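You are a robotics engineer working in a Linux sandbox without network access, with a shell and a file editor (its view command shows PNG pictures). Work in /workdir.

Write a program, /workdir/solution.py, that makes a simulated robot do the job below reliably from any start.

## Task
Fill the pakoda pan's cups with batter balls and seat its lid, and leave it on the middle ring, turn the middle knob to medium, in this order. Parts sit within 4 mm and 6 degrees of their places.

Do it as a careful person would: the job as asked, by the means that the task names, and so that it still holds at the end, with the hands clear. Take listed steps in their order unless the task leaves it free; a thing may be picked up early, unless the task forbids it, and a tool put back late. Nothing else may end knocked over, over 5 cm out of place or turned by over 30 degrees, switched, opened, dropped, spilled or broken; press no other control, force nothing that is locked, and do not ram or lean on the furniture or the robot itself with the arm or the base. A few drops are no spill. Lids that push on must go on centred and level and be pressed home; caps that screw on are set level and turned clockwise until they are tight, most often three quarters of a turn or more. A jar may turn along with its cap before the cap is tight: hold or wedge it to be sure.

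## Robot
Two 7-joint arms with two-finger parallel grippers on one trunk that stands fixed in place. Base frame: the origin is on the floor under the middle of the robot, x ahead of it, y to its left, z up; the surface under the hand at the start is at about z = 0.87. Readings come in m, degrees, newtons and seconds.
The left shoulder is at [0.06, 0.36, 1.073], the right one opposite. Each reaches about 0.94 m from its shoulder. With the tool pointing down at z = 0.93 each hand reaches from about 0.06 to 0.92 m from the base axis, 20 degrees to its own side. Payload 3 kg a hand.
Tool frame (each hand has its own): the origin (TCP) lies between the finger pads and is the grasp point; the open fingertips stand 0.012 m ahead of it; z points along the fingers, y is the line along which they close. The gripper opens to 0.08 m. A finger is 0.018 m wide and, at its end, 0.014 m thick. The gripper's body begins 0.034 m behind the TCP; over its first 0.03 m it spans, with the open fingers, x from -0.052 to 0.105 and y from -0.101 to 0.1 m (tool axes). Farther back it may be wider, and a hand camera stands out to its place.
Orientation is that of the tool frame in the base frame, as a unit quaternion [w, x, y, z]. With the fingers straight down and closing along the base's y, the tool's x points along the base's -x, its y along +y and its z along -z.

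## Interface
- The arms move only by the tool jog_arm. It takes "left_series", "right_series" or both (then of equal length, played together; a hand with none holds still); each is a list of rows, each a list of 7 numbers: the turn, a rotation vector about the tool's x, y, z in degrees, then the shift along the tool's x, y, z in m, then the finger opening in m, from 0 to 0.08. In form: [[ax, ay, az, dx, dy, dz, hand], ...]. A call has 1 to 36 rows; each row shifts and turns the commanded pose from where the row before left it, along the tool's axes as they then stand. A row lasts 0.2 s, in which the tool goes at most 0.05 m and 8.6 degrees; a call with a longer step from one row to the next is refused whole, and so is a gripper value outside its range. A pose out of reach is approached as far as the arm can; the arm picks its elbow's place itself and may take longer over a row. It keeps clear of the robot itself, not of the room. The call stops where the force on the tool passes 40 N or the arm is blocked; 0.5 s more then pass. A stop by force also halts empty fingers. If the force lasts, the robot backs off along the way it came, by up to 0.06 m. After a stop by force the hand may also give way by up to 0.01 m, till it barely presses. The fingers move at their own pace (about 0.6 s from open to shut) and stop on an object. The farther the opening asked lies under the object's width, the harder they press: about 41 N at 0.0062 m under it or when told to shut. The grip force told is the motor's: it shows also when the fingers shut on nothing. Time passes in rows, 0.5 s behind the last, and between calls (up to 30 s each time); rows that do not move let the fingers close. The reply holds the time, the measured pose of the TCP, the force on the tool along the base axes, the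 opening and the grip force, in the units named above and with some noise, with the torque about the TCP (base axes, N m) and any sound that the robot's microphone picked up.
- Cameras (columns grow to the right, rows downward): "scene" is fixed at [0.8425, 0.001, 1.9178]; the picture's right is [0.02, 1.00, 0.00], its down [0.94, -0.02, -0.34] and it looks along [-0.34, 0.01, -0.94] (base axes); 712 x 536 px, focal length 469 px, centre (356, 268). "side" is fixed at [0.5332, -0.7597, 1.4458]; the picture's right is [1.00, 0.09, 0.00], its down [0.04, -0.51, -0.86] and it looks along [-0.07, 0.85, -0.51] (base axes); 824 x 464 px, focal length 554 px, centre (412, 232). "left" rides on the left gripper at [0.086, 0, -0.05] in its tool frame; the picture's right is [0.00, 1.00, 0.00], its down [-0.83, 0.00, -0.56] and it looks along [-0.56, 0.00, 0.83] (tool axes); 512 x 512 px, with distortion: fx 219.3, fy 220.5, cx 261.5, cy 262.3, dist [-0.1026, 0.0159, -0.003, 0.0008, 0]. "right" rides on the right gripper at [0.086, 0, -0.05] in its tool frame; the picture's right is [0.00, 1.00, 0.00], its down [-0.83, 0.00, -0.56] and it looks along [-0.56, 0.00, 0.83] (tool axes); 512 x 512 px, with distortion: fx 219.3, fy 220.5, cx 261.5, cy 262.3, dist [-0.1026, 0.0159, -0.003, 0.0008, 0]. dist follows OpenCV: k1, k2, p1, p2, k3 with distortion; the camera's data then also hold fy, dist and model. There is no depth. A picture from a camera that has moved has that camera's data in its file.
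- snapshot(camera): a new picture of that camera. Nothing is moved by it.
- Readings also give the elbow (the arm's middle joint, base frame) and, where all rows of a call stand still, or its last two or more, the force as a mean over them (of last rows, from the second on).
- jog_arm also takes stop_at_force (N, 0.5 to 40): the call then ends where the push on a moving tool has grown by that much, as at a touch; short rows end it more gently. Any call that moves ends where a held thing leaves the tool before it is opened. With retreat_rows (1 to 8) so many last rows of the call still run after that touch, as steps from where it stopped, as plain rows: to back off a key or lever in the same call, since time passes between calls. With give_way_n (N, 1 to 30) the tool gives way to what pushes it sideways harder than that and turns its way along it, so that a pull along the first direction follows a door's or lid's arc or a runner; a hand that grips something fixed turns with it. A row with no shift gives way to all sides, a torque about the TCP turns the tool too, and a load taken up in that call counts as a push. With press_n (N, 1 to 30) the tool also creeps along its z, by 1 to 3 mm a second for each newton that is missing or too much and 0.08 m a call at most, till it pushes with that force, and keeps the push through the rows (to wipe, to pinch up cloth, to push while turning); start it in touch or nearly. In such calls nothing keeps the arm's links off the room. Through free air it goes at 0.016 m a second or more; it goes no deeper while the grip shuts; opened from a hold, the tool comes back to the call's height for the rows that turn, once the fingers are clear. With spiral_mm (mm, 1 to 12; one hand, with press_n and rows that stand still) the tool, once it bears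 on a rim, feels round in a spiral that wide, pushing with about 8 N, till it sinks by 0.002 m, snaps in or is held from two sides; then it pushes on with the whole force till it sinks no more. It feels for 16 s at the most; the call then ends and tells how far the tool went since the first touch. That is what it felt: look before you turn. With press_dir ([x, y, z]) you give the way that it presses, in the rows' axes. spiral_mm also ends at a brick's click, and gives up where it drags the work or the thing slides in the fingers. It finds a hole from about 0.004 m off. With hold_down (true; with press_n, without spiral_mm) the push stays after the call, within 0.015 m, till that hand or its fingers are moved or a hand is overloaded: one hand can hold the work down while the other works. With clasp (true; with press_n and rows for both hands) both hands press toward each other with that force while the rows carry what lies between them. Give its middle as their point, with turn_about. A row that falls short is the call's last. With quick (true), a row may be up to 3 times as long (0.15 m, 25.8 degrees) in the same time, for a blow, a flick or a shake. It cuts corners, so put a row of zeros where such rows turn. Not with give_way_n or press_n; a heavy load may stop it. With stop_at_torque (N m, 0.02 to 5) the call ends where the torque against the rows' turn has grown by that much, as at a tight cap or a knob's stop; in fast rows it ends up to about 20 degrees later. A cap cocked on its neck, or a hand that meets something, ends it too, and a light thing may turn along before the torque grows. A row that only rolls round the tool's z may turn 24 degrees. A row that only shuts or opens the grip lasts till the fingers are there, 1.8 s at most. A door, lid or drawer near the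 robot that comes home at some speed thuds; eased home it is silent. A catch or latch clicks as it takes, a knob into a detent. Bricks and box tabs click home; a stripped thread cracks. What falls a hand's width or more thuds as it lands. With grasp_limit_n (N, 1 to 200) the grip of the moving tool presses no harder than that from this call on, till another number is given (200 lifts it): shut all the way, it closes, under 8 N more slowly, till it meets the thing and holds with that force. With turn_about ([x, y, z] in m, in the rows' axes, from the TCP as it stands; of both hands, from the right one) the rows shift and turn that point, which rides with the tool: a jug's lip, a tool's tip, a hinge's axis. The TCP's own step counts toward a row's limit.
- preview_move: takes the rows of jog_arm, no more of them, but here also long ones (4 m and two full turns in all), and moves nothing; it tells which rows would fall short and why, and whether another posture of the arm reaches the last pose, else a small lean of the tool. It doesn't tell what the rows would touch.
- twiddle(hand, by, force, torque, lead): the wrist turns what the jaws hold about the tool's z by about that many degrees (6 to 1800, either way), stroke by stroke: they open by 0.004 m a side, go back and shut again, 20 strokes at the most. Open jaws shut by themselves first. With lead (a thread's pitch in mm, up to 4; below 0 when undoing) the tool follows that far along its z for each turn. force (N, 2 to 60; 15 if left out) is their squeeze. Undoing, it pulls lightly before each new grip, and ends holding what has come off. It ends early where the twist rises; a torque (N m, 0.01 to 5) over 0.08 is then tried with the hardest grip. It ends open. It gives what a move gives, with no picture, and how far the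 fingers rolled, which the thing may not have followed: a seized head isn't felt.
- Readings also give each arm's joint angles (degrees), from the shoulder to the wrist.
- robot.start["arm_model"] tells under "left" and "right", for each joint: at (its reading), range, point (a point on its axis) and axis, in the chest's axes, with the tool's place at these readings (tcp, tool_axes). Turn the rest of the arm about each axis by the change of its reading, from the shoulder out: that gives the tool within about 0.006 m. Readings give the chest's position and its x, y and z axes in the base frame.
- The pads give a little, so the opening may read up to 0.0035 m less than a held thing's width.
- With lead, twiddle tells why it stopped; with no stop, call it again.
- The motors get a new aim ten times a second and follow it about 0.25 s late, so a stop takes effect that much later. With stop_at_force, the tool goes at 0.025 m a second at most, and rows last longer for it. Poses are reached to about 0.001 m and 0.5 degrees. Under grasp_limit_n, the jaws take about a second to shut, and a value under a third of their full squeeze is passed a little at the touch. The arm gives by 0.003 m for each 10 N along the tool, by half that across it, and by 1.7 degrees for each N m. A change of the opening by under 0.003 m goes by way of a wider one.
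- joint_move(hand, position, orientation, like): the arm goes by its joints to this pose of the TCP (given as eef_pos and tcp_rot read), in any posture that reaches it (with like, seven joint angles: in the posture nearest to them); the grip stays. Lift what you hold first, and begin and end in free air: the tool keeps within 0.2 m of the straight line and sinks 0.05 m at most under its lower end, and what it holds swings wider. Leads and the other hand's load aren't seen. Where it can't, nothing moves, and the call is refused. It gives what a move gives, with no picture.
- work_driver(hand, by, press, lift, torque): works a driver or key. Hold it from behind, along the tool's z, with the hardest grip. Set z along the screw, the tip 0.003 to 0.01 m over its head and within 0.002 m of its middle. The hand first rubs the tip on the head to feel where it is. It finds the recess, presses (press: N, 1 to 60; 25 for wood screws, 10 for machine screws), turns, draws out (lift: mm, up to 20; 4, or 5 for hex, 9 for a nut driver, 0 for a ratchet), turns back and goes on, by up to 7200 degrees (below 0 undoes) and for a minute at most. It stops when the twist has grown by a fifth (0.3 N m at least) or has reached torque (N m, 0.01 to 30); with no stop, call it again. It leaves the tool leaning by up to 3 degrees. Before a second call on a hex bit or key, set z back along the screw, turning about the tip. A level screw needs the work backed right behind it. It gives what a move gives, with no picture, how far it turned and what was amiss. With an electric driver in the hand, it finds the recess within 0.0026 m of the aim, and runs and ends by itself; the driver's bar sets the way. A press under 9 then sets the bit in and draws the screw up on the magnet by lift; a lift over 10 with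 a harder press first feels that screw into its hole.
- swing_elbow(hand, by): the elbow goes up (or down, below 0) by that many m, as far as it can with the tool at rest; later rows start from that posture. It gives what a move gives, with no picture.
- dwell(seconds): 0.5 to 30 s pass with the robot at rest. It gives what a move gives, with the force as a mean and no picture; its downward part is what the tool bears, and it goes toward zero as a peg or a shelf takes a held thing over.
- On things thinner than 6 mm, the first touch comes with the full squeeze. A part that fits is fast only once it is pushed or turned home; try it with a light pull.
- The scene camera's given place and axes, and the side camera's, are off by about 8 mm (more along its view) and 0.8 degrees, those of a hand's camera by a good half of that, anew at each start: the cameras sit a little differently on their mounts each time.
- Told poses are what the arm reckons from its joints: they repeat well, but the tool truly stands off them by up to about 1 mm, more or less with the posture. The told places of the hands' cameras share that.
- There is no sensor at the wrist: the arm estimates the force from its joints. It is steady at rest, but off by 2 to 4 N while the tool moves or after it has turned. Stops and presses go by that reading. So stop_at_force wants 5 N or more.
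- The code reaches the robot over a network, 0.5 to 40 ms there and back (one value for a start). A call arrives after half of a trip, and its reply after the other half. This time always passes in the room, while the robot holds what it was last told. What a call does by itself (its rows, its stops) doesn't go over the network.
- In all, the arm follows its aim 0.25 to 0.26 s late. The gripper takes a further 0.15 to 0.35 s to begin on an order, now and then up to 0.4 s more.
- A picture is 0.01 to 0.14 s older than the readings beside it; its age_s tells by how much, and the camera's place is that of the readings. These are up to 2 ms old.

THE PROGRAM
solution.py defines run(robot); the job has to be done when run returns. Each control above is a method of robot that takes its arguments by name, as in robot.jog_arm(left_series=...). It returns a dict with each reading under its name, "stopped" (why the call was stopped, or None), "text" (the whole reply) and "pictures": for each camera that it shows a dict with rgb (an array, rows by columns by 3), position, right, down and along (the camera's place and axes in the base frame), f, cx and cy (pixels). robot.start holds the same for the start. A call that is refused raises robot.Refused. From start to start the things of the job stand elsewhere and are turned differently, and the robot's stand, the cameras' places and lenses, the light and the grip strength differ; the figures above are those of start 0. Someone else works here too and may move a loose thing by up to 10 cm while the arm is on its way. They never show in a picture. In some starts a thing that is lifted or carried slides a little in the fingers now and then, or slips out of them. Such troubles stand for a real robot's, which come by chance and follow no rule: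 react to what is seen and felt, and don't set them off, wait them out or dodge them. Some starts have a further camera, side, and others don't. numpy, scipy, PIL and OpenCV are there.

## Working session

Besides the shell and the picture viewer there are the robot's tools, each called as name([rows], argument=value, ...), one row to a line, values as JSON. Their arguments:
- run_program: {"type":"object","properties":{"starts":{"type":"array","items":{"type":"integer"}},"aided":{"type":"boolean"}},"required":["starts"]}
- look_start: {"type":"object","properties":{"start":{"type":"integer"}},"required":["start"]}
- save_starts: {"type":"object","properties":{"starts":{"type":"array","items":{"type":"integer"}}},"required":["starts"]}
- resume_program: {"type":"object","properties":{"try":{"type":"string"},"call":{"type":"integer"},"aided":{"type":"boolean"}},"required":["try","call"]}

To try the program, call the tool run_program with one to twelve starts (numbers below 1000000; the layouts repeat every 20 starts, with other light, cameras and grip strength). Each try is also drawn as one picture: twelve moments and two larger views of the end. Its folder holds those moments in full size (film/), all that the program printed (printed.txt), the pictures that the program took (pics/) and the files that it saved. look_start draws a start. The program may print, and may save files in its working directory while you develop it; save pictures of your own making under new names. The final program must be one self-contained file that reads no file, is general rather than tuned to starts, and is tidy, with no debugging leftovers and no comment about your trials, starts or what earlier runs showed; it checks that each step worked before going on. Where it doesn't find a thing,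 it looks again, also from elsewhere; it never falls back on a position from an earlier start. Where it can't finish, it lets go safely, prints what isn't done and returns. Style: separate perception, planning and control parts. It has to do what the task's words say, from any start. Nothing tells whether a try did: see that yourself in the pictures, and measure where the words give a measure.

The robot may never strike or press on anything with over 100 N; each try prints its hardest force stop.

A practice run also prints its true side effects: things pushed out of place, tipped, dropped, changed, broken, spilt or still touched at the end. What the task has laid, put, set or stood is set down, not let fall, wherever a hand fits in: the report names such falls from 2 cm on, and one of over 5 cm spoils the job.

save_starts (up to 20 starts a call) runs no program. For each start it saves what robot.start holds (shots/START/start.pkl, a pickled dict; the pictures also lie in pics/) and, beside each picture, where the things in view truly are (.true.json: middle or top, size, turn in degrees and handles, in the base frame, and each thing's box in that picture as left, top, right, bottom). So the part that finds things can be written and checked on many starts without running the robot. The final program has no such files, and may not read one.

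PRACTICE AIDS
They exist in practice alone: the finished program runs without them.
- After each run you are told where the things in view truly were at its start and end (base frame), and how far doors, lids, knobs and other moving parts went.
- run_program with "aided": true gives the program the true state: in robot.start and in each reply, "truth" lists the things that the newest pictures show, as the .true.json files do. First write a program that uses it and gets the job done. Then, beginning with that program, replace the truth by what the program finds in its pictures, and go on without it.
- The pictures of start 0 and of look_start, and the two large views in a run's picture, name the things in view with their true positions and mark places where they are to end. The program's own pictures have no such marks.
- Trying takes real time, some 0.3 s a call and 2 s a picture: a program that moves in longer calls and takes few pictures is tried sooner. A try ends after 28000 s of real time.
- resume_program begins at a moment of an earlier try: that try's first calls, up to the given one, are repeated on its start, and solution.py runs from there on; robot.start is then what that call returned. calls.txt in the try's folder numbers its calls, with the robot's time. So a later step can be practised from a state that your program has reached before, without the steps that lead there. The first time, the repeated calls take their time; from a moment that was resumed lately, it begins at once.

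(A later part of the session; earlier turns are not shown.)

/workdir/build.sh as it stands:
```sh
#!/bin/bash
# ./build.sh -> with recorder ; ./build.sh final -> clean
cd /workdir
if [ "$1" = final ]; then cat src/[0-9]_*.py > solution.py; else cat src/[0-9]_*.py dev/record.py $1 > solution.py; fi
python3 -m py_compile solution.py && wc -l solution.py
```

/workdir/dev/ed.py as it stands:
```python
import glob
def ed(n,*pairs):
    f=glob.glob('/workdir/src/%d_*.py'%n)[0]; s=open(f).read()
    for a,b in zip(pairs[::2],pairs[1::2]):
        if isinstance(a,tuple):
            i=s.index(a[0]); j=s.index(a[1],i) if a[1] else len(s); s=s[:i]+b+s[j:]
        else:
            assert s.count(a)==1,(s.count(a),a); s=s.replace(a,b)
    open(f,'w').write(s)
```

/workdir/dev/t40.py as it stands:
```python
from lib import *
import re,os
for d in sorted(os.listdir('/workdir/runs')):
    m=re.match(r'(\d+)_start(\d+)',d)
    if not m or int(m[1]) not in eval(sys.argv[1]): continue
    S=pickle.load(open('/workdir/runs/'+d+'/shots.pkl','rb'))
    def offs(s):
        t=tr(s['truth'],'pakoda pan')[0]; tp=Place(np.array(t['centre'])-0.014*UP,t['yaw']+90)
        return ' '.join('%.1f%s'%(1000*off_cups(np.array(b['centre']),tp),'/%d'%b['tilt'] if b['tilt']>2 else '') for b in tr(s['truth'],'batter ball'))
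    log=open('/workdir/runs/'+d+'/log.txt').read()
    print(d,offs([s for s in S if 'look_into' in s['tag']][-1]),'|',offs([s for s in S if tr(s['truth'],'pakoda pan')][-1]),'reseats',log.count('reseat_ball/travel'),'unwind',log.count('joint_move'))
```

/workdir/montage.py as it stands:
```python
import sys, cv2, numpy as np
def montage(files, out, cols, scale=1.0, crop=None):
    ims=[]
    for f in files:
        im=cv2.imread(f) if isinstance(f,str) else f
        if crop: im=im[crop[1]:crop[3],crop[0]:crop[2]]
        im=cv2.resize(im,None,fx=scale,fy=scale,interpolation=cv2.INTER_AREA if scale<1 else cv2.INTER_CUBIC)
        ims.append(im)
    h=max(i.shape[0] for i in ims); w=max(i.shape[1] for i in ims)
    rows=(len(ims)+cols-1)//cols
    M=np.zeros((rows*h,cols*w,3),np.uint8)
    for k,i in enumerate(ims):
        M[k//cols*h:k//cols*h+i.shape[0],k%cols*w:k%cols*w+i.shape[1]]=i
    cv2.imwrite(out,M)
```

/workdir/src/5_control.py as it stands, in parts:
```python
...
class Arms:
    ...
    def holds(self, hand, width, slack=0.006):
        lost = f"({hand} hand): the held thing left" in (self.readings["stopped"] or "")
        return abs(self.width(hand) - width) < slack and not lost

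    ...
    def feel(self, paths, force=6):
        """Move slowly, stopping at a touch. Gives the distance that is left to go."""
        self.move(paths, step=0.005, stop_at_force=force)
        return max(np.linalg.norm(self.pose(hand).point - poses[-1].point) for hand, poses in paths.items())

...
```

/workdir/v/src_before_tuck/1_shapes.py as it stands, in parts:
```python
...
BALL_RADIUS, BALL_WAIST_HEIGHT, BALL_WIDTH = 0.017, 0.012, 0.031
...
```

```bash
cd /workdir/dev && python3 - <<'E'
from ed import ed
ed(7,'''        arms.feel({hand: [release]})
        held = arms.holds(hand, BALL_WIDTH, slack=0.012)
''','''        arms.set_down(hand, release)
        held = arms.holds(hand, BALL_WIDTH, slack=0.012)
''','''            arms.feel({hand: [home]}, force=9)
''','''            arms.set_down(hand, home, force=9)
''')
ed(5,'''    def travel(self''','''    def set_down(self, hand, pose, force=6):
        """Lower what the hand holds. The force reading is rough, so an early touch has to be felt twice."""
        width = self.width(hand)
        if self.feel({hand: [pose]}, force) > 0.008 and self.holds(hand, width):
            self.feel({hand: [pose]}, force)

    def travel(self''')
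E
cd .. && ./build.sh
```

```text
1498 solution.py
```

run_program(starts=[200,201,202,203,204,206,208,209,212,213,215,219])

```text
start 200: the program ran to its end; ended at 434 s after 212 calls; force stops 0; side effects: none; picture: runs/023_start200/film.png
truly, at the start (base frame, m): middle ring top [0.844, 0.104, 0.916], turned -90.0 degrees; pakoda pan middle [0.389, 0.096, 0.888], turned -177.0 degrees; batter ball middle [0.358, -0.072, 0.888], turned -90.0 degrees; batter ball middle [0.303, -0.066, 0.888], turned -137.0 degrees; batter ball middle [0.354, -0.13, 0.888], turned -110.0 degrees; batter ball middle [0.307, -0.196, 0.888], turned -98.0 degrees; batter ball middle [0.466, -0.23, 0.888], turned 107.0 degrees; batter ball middle [0.4, -0.188, 0.888], turned -70.0 degrees; batter ball middle [0.316, -0.288, 0.884], turned 111.0 degrees; glass lid middle [0.381, 0.337, 0.904], turned -153.0 degrees; middle knob middle [0.588, -0.106, 0.904], turned to 0.0 degrees (shut 0.0, open 160.0); front right knob middle [0.588, -0.262, 0.904], turned to 0.0 degrees (shut 0.0, open 160.0); back right knob middle [0.588, -0.184, 0.904], turned to 0.0 degrees (shut 0.0, open 160.0); pakoda middle [0.698, 0.298, 0.933], turned 43.0 degrees; frying pan middle [0.704, 0.274, 0.948], turned -114.0 degrees; pakoda middle [0.688, 0.344, 0.933], turned 82.0 degrees
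truly, at the end (base frame, m): middle ring top [0.844, 0.104, 0.916], turned -90.0 degrees; pakoda pan middle [0.843, 0.104, 0.93], turned -100.0 degrees; batter ball middle [0.843, 0.101, 0.935], turned -55.0 degrees; batter ball middle [0.898, 0.122, 0.935], turned 63.0 degrees; batter ball middle [0.852, 0.158, 0.935], turned -50.0 degrees; batter ball middle [0.792, 0.083, 0.935], turned 103.0 degrees; batter ball middle [0.835, 0.049, 0.935], turned 98.0 degrees; batter ball middle [0.802, 0.138, 0.935], turned 58.0 degrees; batter ball middle [0.887, 0.068, 0.935], turned 176.0 degrees; glass lid middle [0.843, 0.102, 0.967], turned -78.0 degrees; middle knob middle [0.588, -0.106, 0.904], turned to 128.9 degrees (shut 0.0, open 160.0); paper towel middle [0.415, -0.52, 0.87], its own corners [[0.308, -0.439, 0.871], [0.334, -0.627, 0.87], [0.522, -0.601, 0.87], [0.496, -0.413, 0.87]], 100% lying open; front right knob middle [0.588, -0.262, 0.904], turned to 0.0 degrees (shut 0.0, open 160.0); large steel plate middle [0.69, -0.5, 0.882], turned -90.0 degrees; pakoda middle [0.712, 0.386, 0.932], turned -27.0 degrees; pakoda middle [0.688, 0.344, 0.933], turned 82.0 degrees
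truly, parts that move: middle knob turns from 0 (shut) to 160 (open) degrees: 0 at the start, 0 to 128.9 on the way, 128.9 at the end; front right knob turns from 0 (shut) to 160 (open) degrees: 0 at the start, 0 to 0 on the way, 0 at the end; back right knob turns from 0 (shut) to 160 (open) degrees: 0 at the start, 0 to 0 on the way, 0 at the end; front left knob turns from 0 (shut) to 160 (open) degrees: 160 at the start, 160 to 160 on the way, 160 at the end; back left knob turns from 0 (shut) to 160 (open) degrees: 0 at the start, 0 to 0 on the way, 0 at the end; right hob cupboard door turns from 0 (shut) to 108 (open) degrees: 0 at the start, 0 to 0 on the way, 0 at the end
calls 212 pictures 57 t 434.0
  !! 61 fill_cups/bring_balls/place_ball/carry {'stopped': 'stopped in row 8 (right hand): the held thing left the tool; the comma
  !! 152 seat_lid/put_lid/set_down/feel {'stopped': "stopped in row 6 (left hand): the force on the tool changed by as much as was
  !! 153 seat_lid/put_lid/set_down/feel {'stopped': "stopped in row 2 (left hand): the force on the tool changed by as much as was

start 201: the program ran to its end; ended at 382 s after 188 calls; force stops 0; side effects: none; picture: runs/023_start201/film.png
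truly, at the start (base frame, m): middle ring top [0.894, 0.054, 0.916], turned -90.0 degrees; pakoda pan middle [0.461, 0.067, 0.888], turned -90.0 degrees; batter ball middle [0.426, -0.118, 0.888], turned -90.0 degrees; batter ball middle [0.353, -0.331, 0.884], turned -125.0 degrees; batter ball middle [0.53, -0.272, 0.888], turned 5.0 degrees; batter ball middle [0.411, -0.257, 0.888], turned -88.0 degrees; batter ball middle [0.456, -0.339, 0.884], turned 28.0 degrees; batter ball middle [0.552, -0.127, 0.888], turned 130.0 degrees; batter ball middle [0.464, -0.198, 0.888], turned -74.0 degrees; glass lid middle [0.459, 0.322, 0.904], turned -90.0 degrees; middle knob middle [0.638, -0.156, 0.904], turned to 0.0 degrees (shut 0.0, open 160.0); front right knob middle [0.638, -0.312, 0.904], turned to 0.0 degrees (shut 0.0, open 160.0); pakoda middle [0.748, 0.248, 0.933], turned 43.0 degrees; pakoda middle [0.738, 0.294, 0.933], turned 82.0 degrees; frying pan middle [0.754, 0.224, 0.948], turned -114.0 degrees; back right knob middle [0.638, -0.234, 0.904], turned to 0.0 degrees (shut 0.0, open 160.0)
truly, at the end (base frame, m): middle ring top [0.894, 0.054, 0.916], turned -90.0 degrees; pakoda pan middle [0.893, 0.055, 0.93], turned -114.0 degrees; batter ball middle [0.891, 0.054, 0.935], turned -103.0 degrees; batter ball middle [0.928, 0.009, 0.935], turned 112.0 degrees; batter ball middle [0.836, 0.048, 0.935], turned -81.0 degrees; batter ball middle [0.86, 0.1, 0.935], turned 154.0 degrees; batter ball middle [0.873, 0.002, 0.935], turned 23.0 degrees; batter ball middle [0.948, 0.061, 0.935], turned 154.0 degrees; batter ball middle [0.915, 0.103, 0.935], turned -26.0 degrees; glass lid middle [0.893, 0.055, 0.967], turned -113.0 degrees; middle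 knob middle [0.638, -0.156, 0.904], turned to 129.1 degrees (shut 0.0, open 160.0); paper towel middle [0.465, -0.57, 0.87], its own corners [[0.358, -0.489, 0.871], [0.384, -0.677, 0.87], [0.572, -0.651, 0.87], [0.546, -0.463, 0.87]], 100% lying open; front right knob middle [0.638, -0.312, 0.904], turned to 0.0 degrees (shut 0.0, open 160.0)
truly, parts that move: middle knob turns from 0 (shut) to 160 (open) degrees: 0 at the start, 0 to 129.1 on the way, 129.1 at the end; front right knob turns from 0 (shut) to 160 (open) degrees: 0 at the start, 0 to 0 on the way, 0 at the end; back right knob turns from 0 (shut) to 160 (open) degrees: 0 at the start, 0 to 0 on the way, 0 at the end; front left knob turns from 0 (shut) to 160 (open) degrees: 160 at the start, 160 to 160 on the way, 160 at the end; back left knob turns from 0 (shut) to 160 (open) degrees: 0 at the start, 0 to 0 on the way, 0 at the end
calls 188 pictures 54 t 381.7

start 202: the program ran to its end; ended at 359 s after 175 calls; force stops 0; side effects: none; picture: runs/023_start202/film.png
truly, at the start (base frame, m): middle ring top [0.844, 0.104, 0.916], turned -90.0 degrees; pakoda pan middle [0.405, 0.104, 0.888], turned -90.0 degrees; batter ball middle [0.369, -0.081, 0.888], turned -90.0 degrees; batter ball middle [0.394, -0.287, 0.884], turned 58.0 degrees; batter ball middle [0.335, -0.146, 0.888], turned 16.0 degrees; batter ball middle [0.467, -0.144, 0.888], turned 47.0 degrees; batter ball middle [0.466, -0.213, 0.888], turned -30.0 degrees; batter ball middle [0.354, -0.214, 0.888], turned -57.0 degrees; batter ball middle [0.492, -0.063, 0.888], turned -23.0 degrees; glass lid middle [0.405, 0.359, 0.904], turned -90.0 degrees; middle knob middle [0.588, -0.106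, 0.904], turned to 0.0 degrees (shut 0.0, open 160.0); front right knob middle [0.588, -0.262, 0.904], turned to 0.0 degrees (shut 0.0, open 160.0); back right knob middle [0.588, -0.184, 0.904], turned to 0.0 degrees (shut 0.0, open 160.0); front left knob middle [0.588, 0.05, 0.904], turned to 160.0 degrees (shut 0.0, open 160.0); large steel plate middle [0.69, -0.5, 0.882], turned -90.0 degrees; back left knob middle [0.588, -0.028, 0.904], turned to 0.0 degrees (shut 0.0, open 160.0)
truly, at the end (base frame, m): middle ring top [0.844, 0.104, 0.916], turned -90.0 degrees; pakoda pan middle [0.845, 0.105, 0.93], turned -99.0 degrees; batter ball middle [0.897, 0.124, 0.935], turned -91.0 degrees; batter ball middle [0.888, 0.068, 0.935], turned -71.0 degrees; batter ball middle [0.802, 0.139, 0.935], turned -7.0 degrees; batter ball middle [0.853, 0.159, 0.935], turned 93.0 degrees; batter ball middle [0.837, 0.046, 0.935], turned 1.0 degrees; batter ball middle [0.791, 0.084, 0.935], turned -97.0 degrees; batter ball middle [0.845, 0.104, 0.935], turned -2.0 degrees; glass lid middle [0.844, 0.103, 0.967], turned -99.0 degrees; middle knob middle [0.588, -0.106, 0.904], turned to 130.1 degrees (shut 0.0, open 160.0); paper towel middle [0.415, -0.52, 0.87], its own corners [[0.308, -0.439, 0.871], [0.334, -0.627, 0.87], [0.522, -0.601, 0.87], [0.496, -0.413, 0.87]], 100% lying open; front right knob middle [0.588, -0.262, 0.904], turned to 0.0 degrees (shut 0.0, open 160.0); pakoda middle [0.712, 0.386, 0.932], turned -27.0 degrees; large steel plate middle [0.69, -0.5, 0.882], turned -90.0 degrees; pakoda middle [0.688, 0.344, 0.933], turned 82.0 degrees
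truly, parts that move: middle knob turns from 0 (shut) to 160 (open) degrees: 0 at the start, 0 to 130.1 on the way, 130.1 at the end; front right knob turns from 0 (shut) to 160 (open) degrees: 0 at the start, 0 to 0 on the way, 0 at the end; back right knob turns from 0 (shut) to 160 (open) degrees: 0 at the start, 0 to 0 on the way, 0 at the end; front left knob turns from 0 (shut) to 160 (open) degrees: 160 at the start, 160 to 160 on the way, 160 at the end; back left knob turns from 0 (shut) to 160 (open) degrees: 0 at the start, 0 to 0 on the way, 0 at the end
calls 175 pictures 50 t 359.1
  !! 127 seat_lid/put_lid/set_down/feel {'stopped': "stopped in row 8 (left hand): the force on the tool changed by as much as was

start 203: the program ran to its end; ended at 377 s after 182 calls; force stops 0; side effects: none; picture: runs/023_start203/film.png
truly, at the start (base frame, m): middle ring top [0.894, 0.054, 0.916], turned -90.0 degrees; pakoda pan middle [0.457, 0.115, 0.888], turned -90.0 degrees; batter ball middle [0.422, -0.07, 0.888], turned -90.0 degrees; batter ball middle [0.549, -0.072, 0.888], turned 120.0 degrees; batter ball middle [0.367, -0.057, 0.888], turned 147.0 degrees; batter ball middle [0.459, -0.135, 0.888], turned 69.0 degrees; batter ball middle [0.491, -0.051, 0.888], turned -166.0 degrees; batter ball middle [0.395, -0.218, 0.888], turned 63.0 degrees; batter ball middle [0.391, -0.129, 0.888], turned -173.0 degrees; glass lid middle [0.455, 0.37, 0.904], turned -90.0 degrees; middle knob middle [0.638, -0.156, 0.904], turned to 0.0 degrees (shut 0.0, open 160.0); pakoda middle [0.748, 0.248, 0.933], turned 43.0 degrees; pakoda middle [0.738, 0.294, 0.933], turned 82.0 degrees; frying pan middle [0.754, 0.224, 0.948],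 turned -114.0 degrees; long steel tray middle [0.457, 0.115, 0.876], turned -90.0 degrees; pakoda middle [0.762, 0.336, 0.932], turned -27.0 degrees
truly, at the end (base frame, m): middle ring top [0.894, 0.054, 0.916], turned -90.0 degrees; pakoda pan middle [0.893, 0.055, 0.93], turned -109.0 degrees; batter ball middle [0.946, 0.066, 0.935], turned -103.0 degrees; batter ball middle [0.856, 0.097, 0.935], turned 71.0 degrees; batter ball middle [0.908, 0.108, 0.935], turned -140.0 degrees; batter ball middle [0.841, 0.043, 0.935], turned 61.0 degrees; batter ball middle [0.889, 0.055, 0.935], turned -129.0 degrees; batter ball middle [0.93, 0.011, 0.935], turned -51.0 degrees; batter ball middle [0.874, 0.003, 0.935], turned -122.0 degrees; glass lid middle [0.894, 0.054, 0.967], turned -108.0 degrees; middle knob middle [0.638, -0.156, 0.904], turned to 129.9 degrees (shut 0.0, open 160.0); paper towel middle [0.465, -0.57, 0.87], its own corners [[0.358, -0.489, 0.871], [0.384, -0.677, 0.87], [0.572, -0.651, 0.87], [0.546, -0.463, 0.87]], 100% lying open; front right knob middle [0.638, -0.312, 0.904], turned to 0.0 degrees (shut 0.0, open 160.0)
truly, parts that move: middle knob turns from 0 (shut) to 160 (open) degrees: 0 at the start, 0 to 129.9 on the way, 129.9 at the end; front right knob turns from 0 (shut) to 160 (open) degrees: 0 at the start, 0 to 0 on the way, 0 at the end; front left knob turns from 0 (shut) to 160 (open) degrees: 160 at the start, 160 to 160 on the way, 160 at the end; back left knob turns from 0 (shut) to 160 (open) degrees: 0 at the start, 0 to 0 on the way, 0 at the end; back right knob turns from 0 (shut) to 160 (open) degrees: 0 at the start, 0 to 0 on the way, 0 at the end
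calls 182 pictures 51 t 377.1
  !! 134 seat_lid/put_lid/set_down/feel {'stopped': "stopped in row 8 (left hand): the force on the tool changed by as much as was

start 204: the program ran to its end; ended at 400 s after 200 calls; force stops 0; side effects: none; picture: runs/023_start204/film.png
truly, at the start (base frame, m): middle ring top [0.894, 0.054, 0.916], turned -90.0 degrees; pakoda pan middle [0.451, 0.056, 0.888], turned -90.0 degrees; batter ball middle [0.414, -0.129, 0.888], turned -90.0 degrees; batter ball middle [0.486, -0.129, 0.888], turned -37.0 degrees; batter ball middle [0.381, -0.326, 0.884], turned -6.0 degrees; batter ball middle [0.363, -0.137, 0.888], turned 2.0 degrees; batter ball middle [0.381, -0.192, 0.888], turned -97.0 degrees; batter ball middle [0.465, -0.327, 0.884], turned -8.0 degrees; batter ball middle [0.553, -0.336, 0.884], turned 128.0 degrees; glass lid middle [0.453, 0.311, 0.904], turned -90.0 degrees; middle knob middle [0.638, -0.156, 0.904], turned to 0.0 degrees (shut 0.0, open 160.0); back right knob middle [0.638, -0.234, 0.904], turned to 0.0 degrees (shut 0.0, open 160.0); front right knob middle [0.638, -0.312, 0.904], turned to 0.0 degrees (shut 0.0, open 160.0); back left knob middle [0.638, -0.078, 0.904], turned to 0.0 degrees (shut 0.0, open 160.0); long steel tray middle [0.451, 0.056, 0.876], turned -90.0 degrees; front left knob middle [0.638, 0.0, 0.904], turned to 160.0 degrees (shut 0.0, open 160.0)
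truly, at the end (base frame, m): middle ring top [0.894, 0.054, 0.916], turned -90.0 degrees; pakoda pan middle [0.894, 0.054, 0.93], turned -115.0 degrees; batter ball middle [0.862, 0.1, 0.935], turned -166.0 degrees; batter ball middle [0.894, 0.053, 0.935], turned -27.0 degrees; batter ball middle [0.871, 0.002, 0.935], turned -31.0 degrees; batter ball middle [0.951, 0.059, 0.935], turned 23.0 degrees; batter ball middle [0.917, 0.103, 0.935], turned -52.0 degrees; batter ball middle [0.838, 0.049, 0.935], turned -93.0 degrees; batter ball middle [0.927, 0.008, 0.935], turned -7.0 degrees; glass lid middle [0.894, 0.053, 0.967], turned -115.0 degrees; middle knob middle [0.638, -0.156, 0.904], turned to 129.0 degrees (shut 0.0, open 160.0); paper towel middle [0.465, -0.57, 0.87], its own corners [[0.358, -0.489, 0.871], [0.384, -0.677, 0.87], [0.572, -0.651, 0.87], [0.546, -0.463, 0.87]], 100% lying open; front right knob middle [0.638, -0.312, 0.904], turned to 0.0 degrees (shut 0.0, open 160.0)
truly, parts that move: middle knob turns from 0 (shut) to 160 (open) degrees: 0 at the start, 0 to 129 on the way, 129 at the end; back right knob turns from 0 (shut) to 160 (open) degrees: 0 at the start, 0 to 0 on the way, 0 at the end; front right knob turns from 0 (shut) to 160 (open) degrees: 0 at the start, 0 to 0 on the way, 0 at the end; back left knob turns from 0 (shut) to 160 (open) degrees: 0 at the start, 0 to 0 on the way, 0 at the end; front left knob turns from 0 (shut) to 160 (open) degrees: 160 at the start, 160 to 160 on the way, 160 at the end
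calls 200 pictures 57 t 400.2
  !! 117 fill_cups/bring_balls/pick_ball/take_ball/feel {'stopped': "stopped in row 15 (right hand): the force on the tool changed
  !! 144 seat_lid/put_lid/set_down/feel {'stopped': "stopped in row 7 (left hand): the force on the tool changed by as much as was

start 206: the program ran to its end; ended at 366 s after 181 calls; force stops 0; side effects: none; picture: runs/023_start206/film.png
truly, at the start (base frame, m): middle ring top [0.844, -0.046, 0.916], turned -90.0 degrees; pakoda pan middle [0.408, -0.039, 0.888], turned -91.0 degrees; batter ball middle [0.369, -0.223, 0.888], turned -91.0 degrees; batter ball middle [0.48, -0.234, 0.888], turned 29.0 degrees; batter ball middle [0.351, -0.282, 0.888], turned -30.0 degrees; batter ball middle [0.31, -0.367, 0.888], turned -168.0 degrees; batter ball middle [0.498, -0.359, 0.888], turned 94.0 degrees; batter ball middle [0.498, -0.292, 0.888], turned -97.0 degrees; batter ball middle [0.404, -0.349, 0.888], turned -133.0 degrees; glass lid middle [0.412, 0.216, 0.904], turned -91.0 degrees; middle knob middle [0.588, -0.256, 0.904], turned to 0.0 degrees (shut 0.0, open 160.0); back right knob middle [0.588, -0.334, 0.904], turned to 0.0 degrees (shut 0.0, open 160.0); front right knob middle [0.588, -0.412, 0.904], turned to 0.0 degrees (shut 0.0, open 160.0); long steel tray middle [0.408, -0.039, 0.876], turned -91.0 degrees; pakoda middle [0.698, 0.148, 0.933], turned 43.0 degrees; pakoda middle [0.688, 0.194, 0.933], turned 82.0 degrees
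truly, at the end (base frame, m): middle ring top [0.844, -0.046, 0.916], turned -90.0 degrees; pakoda pan middle [0.845, -0.046, 0.93], turned -89.0 degrees; batter ball middle [0.843, -0.047, 0.935], turned -84.0 degrees; batter ball middle [0.894, -0.017, 0.935], turned 84.0 degrees; batter ball middle [0.846, 0.008, 0.935], turned 42.0 degrees; batter ball middle [0.895, -0.072, 0.935], turned 137.0 degrees; batter ball middle [0.847, -0.102, 0.935], turned 167.0 degrees; batter ball middle [0.795, -0.018, 0.935], turned -127.0 degrees; batter ball middle [0.797, -0.075, 0.935], turned -143.0 degrees; glass lid middle [0.843, -0.047, 0.967], turned -89.0 degrees; middle knob middle [0.588, -0.256, 0.904], turned to 129.6 degrees (shut 0.0, open 160.0); front right knob middle [0.588, -0.412, 0.904], turned to 0.0 degrees (shut 0.0, open 160.0); paper towel middle [0.415, -0.67, 0.87], its own corners [[0.308, -0.589, 0.871], [0.334, -0.777, 0.87], [0.522, -0.751, 0.87], [0.496, -0.563, 0.87]], 100% lying open; back right knob middle [0.588, -0.334, 0.904], turned to 0.0 degrees (shut 0.0, open 160.0); batter bowl middle [0.68, 0.655, 0.911], turned -90.0 degrees; large steel plate middle [0.69, -0.65, 0.882], turned -90.0 degrees
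truly, parts that move: middle knob turns from 0 (shut) to 160 (open) degrees: 0 at the start, 0 to 129.6 on the way, 129.6 at the end; back right knob turns from 0 (shut) to 160 (open) degrees: 0 at the start, 0 to 0 on the way, 0 at the end; front right knob turns from 0 (shut) to 160 (open) degrees: 0 at the start, 0 to 0 on the way, 0 at the end; front left knob turns from 0 (shut) to 160 (open) degrees: 160 at the start, 160 to 160 on the way, 160 at the end; back left knob turns from 0 (shut) to 160 (open) degrees: 0 at the start, 0 to 0 on the way, 0 at the end
calls 181 pictures 53 t 366.2
  !! 113 fill_cups/bring_balls/pick_ball/take_ball/feel {'stopped': "stopped in row 14 (right hand): the force on the tool changed

start 208: the program ran to its end; ended at 371 s after 182 calls; force stops 0; side effects: none; picture: runs/023_start208/film.png
truly, at the start (base frame, m): middle ring top [0.794, 0.154, 0.916], turned -90.0 degrees; pakoda pan middle [0.359, 0.198, 0.888], turned -89.0 degrees; batter ball middle [0.326, 0.013, 0.888], turned -89.0 degrees; batter ball middle [0.277, 0.038, 0.888], turned -3.0 degrees; batter ball middle [0.408, -0.105, 0.888], turned -132.0 degrees; batter ball middle [0.415, -0.238, 0.884], turned 73.0 degrees; batter ball middle [0.394, 0.001, 0.888], turned -121.0 degrees; batter ball middle [0.274, -0.138, 0.888], turned -91.0 degrees; batter ball middle [0.345, -0.135, 0.888], turned 10.0 degrees; glass lid middle [0.355, 0.453, 0.904], turned -89.0 degrees; middle knob middle [0.538, -0.056, 0.904], turned to 0.0 degrees (shut 0.0, open 160.0); back right knob middle [0.538, -0.134, 0.904], turned to 0.0 degrees (shut 0.0, open 160.0); front right knob middle [0.538, -0.212, 0.904], turned to 0.0 degrees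 (shut 0.0, open 160.0); back left knob middle [0.538, 0.022, 0.904], turned to 0.0 degrees (shut 0.0, open 160.0); pakoda middle [0.648, 0.348, 0.933], turned 43.0 degrees; pakoda middle [0.638, 0.394, 0.933], turned 82.0 degrees
truly, at the end (base frame, m): middle ring top [0.794, 0.154, 0.916], turned -90.0 degrees; pakoda pan middle [0.793, 0.154, 0.93], turned -95.0 degrees; batter ball middle [0.841, 0.177, 0.935], turned -85.0 degrees; batter ball middle [0.792, 0.155, 0.935], turned 18.0 degrees; batter ball middle [0.746, 0.186, 0.935], turned 173.0 degrees; batter ball middle [0.839, 0.121, 0.935], turned 19.0 degrees; batter ball middle [0.796, 0.209, 0.935], turned -56.0 degrees; batter ball middle [0.787, 0.098, 0.935], turned -41.0 degrees; batter ball middle [0.74, 0.129, 0.935], turned -60.0 degrees; glass lid middle [0.793, 0.155, 0.967], turned -95.0 degrees; middle knob middle [0.538, -0.056, 0.904], turned to 129.4 degrees (shut 0.0, open 160.0); paper towel middle [0.365, -0.47, 0.87], its own corners [[0.258, -0.389, 0.871], [0.284, -0.577, 0.87], [0.472, -0.551, 0.87], [0.446, -0.363, 0.87]], 100% lying open; large steel plate middle [0.64, -0.45, 0.882], turned -90.0 degrees; pakoda middle [0.662, 0.436, 0.932], turned -27.0 degrees; pakoda middle [0.638, 0.394, 0.933], turned 82.0 degrees; front right knob middle [0.538, -0.212, 0.904], turned to 0.0 degrees (shut 0.0, open 160.0)
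truly, parts that move: middle knob turns from 0 (shut) to 160 (open) degrees: 0 at the start, 0 to 129.4 on the way, 129.4 at the end; back right knob turns from 0 (shut) to 160 (open) degrees: 0 at the start, 0 to 0 on the way, 0 at the end; front right knob turns from 0 (shut) to 160 (open) degrees: 0 at the start, 0 to 0 on the way, 0 at the end; back left knob turns from 0 (shut) to 160 (open) degrees: 0 at the start, 0 to 0 on the way, 0 at the end; front left knob turns from 0 (shut) to 160 (open) degrees: 160 at the start, 160 to 160 on the way, 160 at the end
calls 182 pictures 51 t 371.3

start 209: the program ran to its end; ended at 359 s after 174 calls; force stops 0; side effects: none; picture: runs/023_start209/film.png
truly, at the start (base frame, m): middle ring top [0.794, 0.004, 0.916], turned -90.0 degrees; pakoda pan middle [0.356, 0.014, 0.888], turned -89.0 degrees; batter ball middle [0.325, -0.172, 0.888], turned -89.0 degrees; batter ball middle [0.444, -0.169, 0.888], turned 138.0 degrees; batter ball middle [0.292, -0.238, 0.888], turned 17.0 degrees; batter ball middle [0.354, -0.281, 0.888], turned -170.0 degrees; batter ball middle [0.289, -0.388, 0.884], turned -105.0 degrees; batter ball middle [0.402, -0.366, 0.884], turned -10.0 degrees; batter ball middle [0.455, -0.299, 0.888], turned -23.0 degrees; glass lid middle [0.35, 0.269, 0.904], turned -89.0 degrees; middle knob middle [0.538, -0.206, 0.904], turned to 0.0 degrees (shut 0.0, open 160.0); pakoda middle [0.648, 0.198, 0.933], turned 43.0 degrees; frying pan middle [0.654, 0.174, 0.948], turned -114.0 degrees; pakoda middle [0.638, 0.244, 0.933], turned 82.0 degrees; pakoda middle [0.684, 0.226, 0.932], turned 129.0 degrees; pakoda middle [0.734, 0.21, 0.932], turned -42.0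 degrees
truly, at the end (base frame, m): middle ring top [0.794, 0.004, 0.916], turned -90.0 degrees; pakoda pan middle [0.794, 0.005, 0.93], turned -90.0 degrees; batter ball middle [0.794, 0.006, 0.935], turned -79.0 degrees; batter ball middle [0.843, 0.034, 0.935], turned 154.0 degrees; batter ball middle [0.795, 0.061, 0.935], turned 92.0 degrees; batter ball middle [0.745, 0.033, 0.935], turned 142.0 degrees; batter ball middle [0.844, -0.022, 0.935], turned 99.0 degrees; batter ball middle [0.796, -0.053, 0.935], turned -10.0 degrees; batter ball middle [0.746, -0.024, 0.935], turned 8.0 degrees; glass lid middle [0.794, 0.007, 0.967], turned -90.0 degrees; middle knob middle [0.538, -0.206, 0.904], turned to 129.9 degrees (shut 0.0, open 160.0); front right knob middle [0.538, -0.362, 0.904], turned to 0.0 degrees (shut 0.0, open 160.0); paper towel middle [0.365, -0.62, 0.87], its own corners [[0.258, -0.539, 0.871], [0.284, -0.727, 0.87], [0.472, -0.701, 0.87], [0.446, -0.513, 0.87]], 100% lying open; back right knob middle [0.538, -0.284, 0.904], turned to 0.0 degrees (shut 0.0, open 160.0); large steel plate middle [0.64, -0.6, 0.882], turned -90.0 degrees; batter bowl middle [0.63, 0.705, 0.911], turned -90.0 degrees
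truly, parts that move: middle knob turns from 0 (shut) to 160 (open) degrees: 0 at the start, 0 to 129.9 on the way, 129.9 at the end; front right knob turns from 0 (shut) to 160 (open) degrees: 0 at the start, 0 to 0 on the way, 0 at the end; front left knob turns from 0 (shut) to 160 (open) degrees: 160 at the start, 160 to 160 on the way, 160 at the end; back left knob turns from 0 (shut) to 160 (open) degrees: 0 at the start, 0 to 0 on the way, 0 at the end; back right knob turns from 0 (shut) to 160 (open) degrees: 0 at the start, 0 to 0 on the way, 0 at the end
calls 174 pictures 50 t 359.3

start 212: the program ran to its end; ended at 449 s after 219 calls; force stops 0; side effects: none; picture: runs/023_start212/film.png
truly, at the start (base frame, m): middle ring top [0.894, 0.054, 0.916], turned -90.0 degrees; pakoda pan middle [0.449, 0.058, 0.888], turned -90.0 degrees; batter ball middle [0.414, -0.127, 0.888], turned -90.0 degrees; batter ball middle [0.477, -0.104, 0.888], turned 85.0 degrees; batter ball middle [0.539, -0.334, 0.884], turned 91.0 degrees; batter ball middle [0.362, -0.242, 0.888], turned 106.0 degrees; batter ball middle [0.477, -0.335, 0.884], turned -69.0 degrees; batter ball middle [0.415, -0.257, 0.888], turned 175.0 degrees; batter ball middle [0.534, -0.262, 0.888], turned 148.0 degrees; glass lid middle [0.448, 0.313, 0.904], turned -90.0 degrees; middle knob middle [0.638, -0.156, 0.904], turned to 0.0 degrees (shut 0.0, open 160.0); long steel tray middle [0.449, 0.058, 0.876], turned -90.0 degrees; front left knob middle [0.638, 0.0, 0.904], turned to 160.0 degrees (shut 0.0, open 160.0); pakoda middle [0.748, 0.248, 0.933], turned 43.0 degrees; pakoda middle [0.738, 0.294, 0.933], turned 82.0 degrees; frying pan middle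 [0.754, 0.224, 0.948], turned -114.0 degrees
truly, at the end (base frame, m): middle ring top [0.894, 0.054, 0.916], turned -90.0 degrees; pakoda pan middle [0.893, 0.054, 0.93], turned -114.0 degrees; batter ball middle [0.945, 0.06, 0.935], turned -109.0 degrees; batter ball middle [0.893, 0.056, 0.935], turned 126.0 degrees; batter ball middle [0.871, 0.004, 0.935], turned 65.0 degrees; batter ball middle [0.914, 0.108, 0.935], turned 176.0 degrees; batter ball middle [0.926, 0.011, 0.935], turned -156.0 degrees; batter ball middle [0.86, 0.1, 0.935], turned 67.0 degrees; batter ball middle [0.839, 0.05, 0.935], turned 136.0 degrees; glass lid middle [0.894, 0.053, 0.967], turned -113.0 degrees; middle knob middle [0.638, -0.156, 0.904], turned to 129.6 degrees (shut 0.0, open 160.0); paper towel middle [0.465, -0.57, 0.87], its own corners [[0.358, -0.489, 0.871], [0.384, -0.677, 0.87], [0.572, -0.651, 0.87], [0.546, -0.463, 0.87]], 100% lying open; front right knob middle [0.638, -0.312, 0.904], turned to 0.0 degrees (shut 0.0, open 160.0)
truly, parts that move: middle knob turns from 0 (shut) to 160 (open) degrees: 0 at the start, 0 to 129.6 on the way, 129.6 at the end; front left knob turns from 0 (shut) to 160 (open) degrees: 160 at the start, 160 to 160 on the way, 160 at the end; front right knob turns from 0 (shut) to 160 (open) degrees: 0 at the start, 0 to 0 on the way, 0 at the end; back left knob turns from 0 (shut) to 160 (open) degrees: 0 at the start, 0 to 0 on the way, 0 at the end; back right knob turns from 0 (shut) to 160 (open) degrees: 0 at the start, 0 to 0 on the way, 0 at the end; top pan drawer slides from 0 (shut) to 475 (open) mm: 0 at the start, 0 to 0 on the way, 0 at the end
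calls 219 pictures 59 t 449.1

start 213: the program ran to its end; ended at 354 s after 175 calls; force stops 0; side effects: none; picture: runs/023_start213/film.png
truly, at the start (base frame, m): middle ring top [0.844, 0.054, 0.916], turned -90.0 degrees; pakoda pan middle [0.416, 0.103, 0.888], turned -90.0 degrees; batter ball middle [0.379, -0.082, 0.888], turned -90.0 degrees; batter ball middle [0.32, -0.069, 0.888], turned -104.0 degrees; batter ball middle [0.5, -0.129, 0.888], turned 94.0 degrees; batter ball middle [0.402, -0.236, 0.888], turned 4.0 degrees; batter ball middle [0.465, -0.225, 0.888], turned -167.0 degrees; batter ball middle [0.321, -0.184, 0.888], turned -125.0 degrees; batter ball middle [0.441, -0.067, 0.888], turned 136.0 degrees; glass lid middle [0.401, 0.372, 0.904], turned 86.0 degrees; middle knob middle [0.588, -0.156, 0.904], turned to 0.0 degrees (shut 0.0, open 160.0); front right knob middle [0.588, -0.312, 0.904], turned to 0.0 degrees (shut 0.0, open 160.0); back right knob middle [0.588, -0.234, 0.904], turned to 0.0 degrees (shut 0.0, open 160.0); pakoda middle [0.698, 0.248, 0.933], turned 43.0 degrees; pakoda middle [0.688, 0.294, 0.933], turned 82.0 degrees; frying pan middle [0.704, 0.224, 0.948], turned -114.0 degrees
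truly, at the end (base frame, m): middle ring top [0.844, 0.054, 0.916], turned -90.0 degrees; pakoda pan middle [0.843, 0.055, 0.93], turned -94.0 degrees; batter ball middle [0.892, 0.079, 0.935], turned -87.0 degrees; batter ball middle [0.847, 0.109, 0.935], turned -19.0 degrees; batter ball middle [0.797, 0.086, 0.935], turned 57.0 degrees; batter ball middle [0.888, 0.025, 0.935], turned -121.0 degrees; batter ball middle [0.839, -0.001, 0.935], turned -151.0 degrees; batter ball middle [0.792, 0.029, 0.935], turned -101.0 degrees; batter ball middle [0.843, 0.056, 0.935], turned -163.0 degrees; glass lid middle [0.842, 0.055, 0.967], turned 82.0 degrees; middle knob middle [0.588, -0.156, 0.904], turned to 128.1 degrees (shut 0.0, open 160.0); paper towel middle [0.415, -0.57, 0.87], its own corners [[0.308, -0.489, 0.871], [0.334, -0.677, 0.87], [0.522, -0.651, 0.87], [0.496, -0.463, 0.87]], 100% lying open; front right knob middle [0.588, -0.312, 0.904], turned to 0.0 degrees (shut 0.0, open 160.0); large steel plate middle [0.69, -0.55, 0.882], turned -90.0 degrees; back right knob middle [0.588, -0.234, 0.904], turned to 0.0 degrees (shut 0.0, open 160.0); pakoda middle [0.712, 0.336, 0.932], turned -27.0 degrees
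truly, parts that move: middle knob turns from 0 (shut) to 160 (open) degrees: 0 at the start, 0 to 128.1 on the way, 128.1 at the end; front right knob turns from 0 (shut) to 160 (open) degrees: 0 at the start, 0 to 0 on the way, 0 at the end; back right knob turns from 0 (shut) to 160 (open) degrees: 0 at the start, 0 to 0 on the way, 0 at the end; front left knob turns from 0 (shut) to 160 (open) degrees: 160 at the start, 160 to 160 on the way, 160 at the end; back left knob turns from 0 (shut) to 160 (open) degrees: 0 at the start, 0 to 0 on the way, 0 at the end
calls 175 pictures 50 t 353.5

start 215: the program ran to its end; ended at 371 s after 181 calls; force stops 0; side effects: none; picture: runs/023_start215/film.png
truly, at the start (base frame, m): middle ring top [0.794, 0.104, 0.916], turned -90.0 degrees; pakoda pan middle [0.363, 0.145, 0.888], turned -91.0 degrees; batter ball middle [0.325, -0.04, 0.888], turned -91.0 degrees; batter ball middle [0.376, -0.166, 0.888], turned -130.0 degrees; batter ball middle [0.319, -0.095, 0.888], turned -101.0 degrees; batter ball middle [0.26, -0.234, 0.886], turned -176.0 degrees; batter ball middle [0.381, -0.084, 0.888], turned -120.0 degrees; batter ball middle [0.267, -0.159, 0.888], turned -100.0 degrees; batter ball middle [0.349, -0.286, 0.884], turned 120.0 degrees; glass lid middle [0.365, 0.4, 0.904], turned -91.0 degrees; middle knob middle [0.538, -0.106, 0.904], turned to 0.0 degrees (shut 0.0, open 160.0); pakoda middle [0.648, 0.298, 0.933], turned 43.0 degrees; frying pan middle [0.654, 0.274, 0.948], turned -114.0 degrees; front right knob middle [0.538, -0.262, 0.904], turned to 0.0 degrees (shut 0.0, open 160.0); back right knob middle [0.538, -0.184, 0.904], turned to 0.0 degrees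 (shut 0.0, open 160.0); pakoda middle [0.638, 0.344, 0.933], turned 82.0 degrees
truly, at the end (base frame, m): middle ring top [0.794, 0.104, 0.916], turned -90.0 degrees; pakoda pan middle [0.794, 0.105, 0.93], turned -90.0 degrees; batter ball middle [0.792, 0.105, 0.935], turned -141.0 degrees; batter ball middle [0.746, 0.135, 0.935], turned 161.0 degrees; batter ball middle [0.795, 0.16, 0.935], turned -31.0 degrees; batter ball middle [0.792, 0.05, 0.935], turned -160.0 degrees; batter ball middle [0.841, 0.132, 0.935], turned -109.0 degrees; batter ball middle [0.745, 0.078, 0.935], turned -73.0 degrees; batter ball middle [0.843, 0.076, 0.935], turned 69.0 degrees; glass lid middle [0.795, 0.104, 0.967], turned -91.0 degrees; middle knob middle [0.538, -0.106, 0.904], turned to 129.4 degrees (shut 0.0, open 160.0); paper towel middle [0.365, -0.52, 0.87], its own corners [[0.258, -0.439, 0.871], [0.284, -0.627, 0.87], [0.472, -0.601, 0.87], [0.446, -0.413, 0.87]], 100% lying open; large steel plate middle [0.64, -0.5, 0.882], turned -90.0 degrees; front right knob middle [0.538, -0.262, 0.904], turned to 0.0 degrees (shut 0.0, open 160.0); pakoda middle [0.662, 0.386, 0.932], turned -27.0 degrees; pakoda middle [0.638, 0.344, 0.933], turned 82.0 degrees
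truly, parts that move: middle knob turns from 0 (shut) to 160 (open) degrees: 0 at the start, 0 to 129.4 on the way, 129.4 at the end; front right knob turns from 0 (shut) to 160 (open) degrees: 0 at the start, 0 to 0 on the way, 0 at the end; back right knob turns from 0 (shut) to 160 (open) degrees: 0 at the start, 0 to 0 on the way, 0 at the end; front left knob turns from 0 (shut) to 160 (open) degrees: 160 at the start, 160 to 160 on the way, 160 at the end; back left knob turns from 0 (shut) to 160 (open) degrees: 0 at the start, 0 to 0 on the way, 0 at the end
calls 181 pictures 51 t 371.2

start 219: the program ran to its end; ended at 373 s after 179 calls; force stops 0; side effects: none; picture: runs/023_start219/film.png
truly, at the start (base frame, m): middle ring top [0.894, 0.104, 0.916], turned -90.0 degrees; pakoda pan middle [0.458, 0.121, 0.888], turned -91.0 degrees; batter ball middle [0.419, -0.063, 0.888], turned -91.0 degrees; batter ball middle [0.391, -0.13, 0.888], turned 19.0 degrees; batter ball middle [0.376, -0.29, 0.884], turned -34.0 degrees; batter ball middle [0.507, -0.2, 0.888], turned 81.0 degrees; batter ball middle [0.467, -0.125, 0.888], turned -71.0 degrees; batter ball middle [0.377, -0.196, 0.888], turned -130.0 degrees; batter ball middle [0.464, -0.283, 0.884], turned -180.0 degrees; glass lid middle [0.463, 0.376, 0.904], turned -91.0 degrees; middle knob middle [0.638, -0.106, 0.904], turned to 0.0 degrees (shut 0.0, open 160.0); front right knob middle [0.638, -0.262, 0.904], turned to 0.0 degrees (shut 0.0, open 160.0); back right knob middle [0.638, -0.184, 0.904], turned to 0.0 degrees (shut 0.0, open 160.0); long steel tray middle [0.458, 0.121, 0.876], turned -91.0 degrees; front left knob middle [0.638, 0.05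, 0.904], turned to 160.0 degrees (shut 0.0, open 160.0); back left knob middle [0.638, -0.028, 0.904], turned to 0.0 degrees (shut 0.0, open 160.0)
truly, at the end (base frame, m): middle ring top [0.894, 0.104, 0.916], turned -90.0 degrees; pakoda pan middle [0.894, 0.104, 0.93], turned -119.0 degrees; batter ball middle [0.892, 0.104, 0.935], turned -109.0 degrees; batter ball middle [0.92, 0.153, 0.935], turned 55.0 degrees; batter ball middle [0.923, 0.056, 0.935], turned -152.0 degrees; batter ball middle [0.864, 0.151, 0.935], turned -38.0 degrees; batter ball middle [0.949, 0.106, 0.935], turned -90.0 degrees; batter ball middle [0.837, 0.103, 0.935], turned -162.0 degrees; batter ball middle [0.867, 0.055, 0.935], turned 172.0 degrees; glass lid middle [0.892, 0.105, 0.967], turned -119.0 degrees; middle knob middle [0.638, -0.106, 0.904], turned to 128.9 degrees (shut 0.0, open 160.0); paper towel middle [0.465, -0.52, 0.87], its own corners [[0.358, -0.439, 0.871], [0.384, -0.627, 0.87], [0.572, -0.601, 0.87], [0.546, -0.413, 0.87]], 100% lying open; front right knob middle [0.638, -0.262, 0.904], turned to 0.0 degrees (shut 0.0, open 160.0)
truly, parts that move: middle knob turns from 0 (shut) to 160 (open) degrees: 0 at the start, 0 to 128.9 on the way, 128.9 at the end; front right knob turns from 0 (shut) to 160 (open) degrees: 0 at the start, 0 to 0 on the way, 0 at the end; back right knob turns from 0 (shut) to 160 (open) degrees: 0 at the start, 0 to 0 on the way, 0 at the end; front left knob turns from 0 (shut) to 160 (open) degrees: 160 at the start, 160 to 160 on the way, 160 at the end; back left knob turns from 0 (shut) to 160 (open) degrees: 0 at the start, 0 to 0 on the way, 0 at the end; top pan drawer slides from 0 (shut) to 475 (open) mm: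 0 at the start, 0 to 0 on the way, 0 at the end
calls 179 pictures 52 t 373.4
```

```bash
cd /workdir && for d in runs/02[23]*; do echo "$d: $(grep balls_in_pan $d/log.txt | grep -v '\[\]' | sed 's/ *balls_in_pan //' | sed -E 's/^\[([^,]*,[^,]*,[^,]*),.*/[\1]/' | tr '\n' ' ')"; done; cd dev; python3 t40.py "(15,18,20)"; cat lib.py
```

```text
runs/022_start105: [3.4, 3.0, 2.5] [3.4, 3.0, 3.0] [3.2, 3.0, 2.5] [4.0, 2.5, 2.2] [3.0, 3.0, 2.5] [3.9, 3.0, 2.5] 
runs/022_start107: [2.8, 2.1, 2.0] 
runs/022_start110: [3.5, 3.0, 2.1] [3.0, 2.2, 2.1] [2.5, 2.2, 2.0] 
runs/022_start111: [4.3, 3.2, 2.5] [3.0, 2.8, 2.2] [3.0, 2.2, 2.1] [2.2, 1.4, 1.1] 
runs/022_start114: [3.6, 3.2, 2.2] [3.2, 2.2, 2.2] [2.2, 1.4, 1.1] 
runs/022_start116: [3.0, 1.5, 1.4] [2.0, 1.8, 1.4] 
runs/023_start200: [3.2, 1.1] [1.8, 1.4] [3.2, 2.1, 1.8] [2.1, 1.8, 1.4] 
runs/023_start201: [3.2, 1.8, 1.5] [1.8, 1.5, 1.4] 
runs/023_start202: [2.0, 1.1, 1.0] 
runs/023_start203: [3.6, 3.0, 2.2] [2.2, 2.2, 2.1] 
runs/023_start204: [3.9, 2.5, 1.1] [2.5, 2.1, 1.1] 
runs/023_start206: [2.2, 2.2, 2.1] 
runs/023_start208: [3.0, 2.8, 2.8] [2.8, 2.8, 2.8] 
runs/023_start209: [3.9, 2.0, 1.1] [1.5, 1.1, 1.1] 
runs/023_start212: [4.1, 3.0, 2.5] [3.0, 2.5, 2.5] [3.0, 2.5, 2.5] [3.4, 2.5, 2.0] [2.1, 2.1, 2.0] 
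runs/023_start213: [2.2, 2.1, 2.1] 
runs/023_start215: [3.4, 2.2, 2.1] [3.4, 2.2, 2.1] [2.2, 2.1, 2.1] 
runs/023_start219: [2.1, 1.8, 1.1] 
import glob,pickle,sys,json,time
sys.path.insert(0,'/workdir')
for _f in sorted(glob.glob('/workdir/src/[0-9]_*.py')): exec(compile(open(_f).read(),_f,'exec'))
from montage import montage
np.set_printoptions(precision=4, suppress=True, linewidth=170)
def pose_of(r,h):
    q=r[h+'_tcp_rot']; return Pose(np.array(r[h+'_eef_pos']),Rotation.from_quat([*q[1:],q[0]]).as_matrix())
def mk(s,mount=None):
    h=s['cam']; return View(s['pictures'][h],pose_of(s['last'],h),s['last'][h+'_width'],Camera(s.get('mount',np.zeros(6)) if mount is None else mount,s.get('gains',np.ones(3))))
def load(r,st='*'):
    S=pickle.load(open(glob.glob('/workdir/runs/%03d_*%s/shots.pkl'%(r,'' if st=='*' else 'start%d'%st))[0],'rb'))
    for s in S:
        p=s['pictures'][s['cam']]
        if p['rgb'].ndim<3: p['rgb']=cv2.imdecode(p['rgb'],1)
    if S and 'gains' not in S[0]:
        c=[s for s in S if s['cam']=='right' and 'calibrate' in s['tag']][-4:]
        t=tr(c[0]['truth'],'pakoda pan')[0]; m=[s for s in S if s['cam']=='right'][-1]['mount']
        g=colour_gains([mk(s,m) for s in c],Place(np.array(t['centre'])-0.014*UP,t['yaw']+90))
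        for s in S:
            if s['cam']=='right': s['gains']=g
    return S
def draw(v,items=(),k=2,text=''):
    im=v.rgb.copy(); im[~v.clear]=im[~v.clear]*[1,.6,.6]
    im=cv2.resize(np.clip(im,0,255).astype(np.uint8)[...,::-1],None,fx=k,fy=k,interpolation=cv2.INTER_CUBIC)
    for o,p in items:
        for u in v.project(p.to_base(o[:,:3])): cv2.circle(im,tuple(np.round(u*k+(k-1)/2).astype(int)),1,(0,255,0),-1)
    cv2.putText(im,text,(5,25),0,.8,(0,0,255),2)
    return im
def tr(T,n): return [t for t in T if t['name']==n]Traceback (most recent call last):
  File "/workdir/dev/t40.py", line 11, in <module>
    print(d,offs([s for s in S if 'look_into' in s['tag']][-1]),'|',offs([s for s in S if tr(s['truth'],'pakoda pan')][-1]),'reseats',log.count('reseat_ball/travel'),'unwind',log.count('joint_move'))
                 ~~~~~~~~~~~~~~~~~~~~~~~~~~~~~~~~~~~~~~~~~^^^^
IndexError: list index out of range
```

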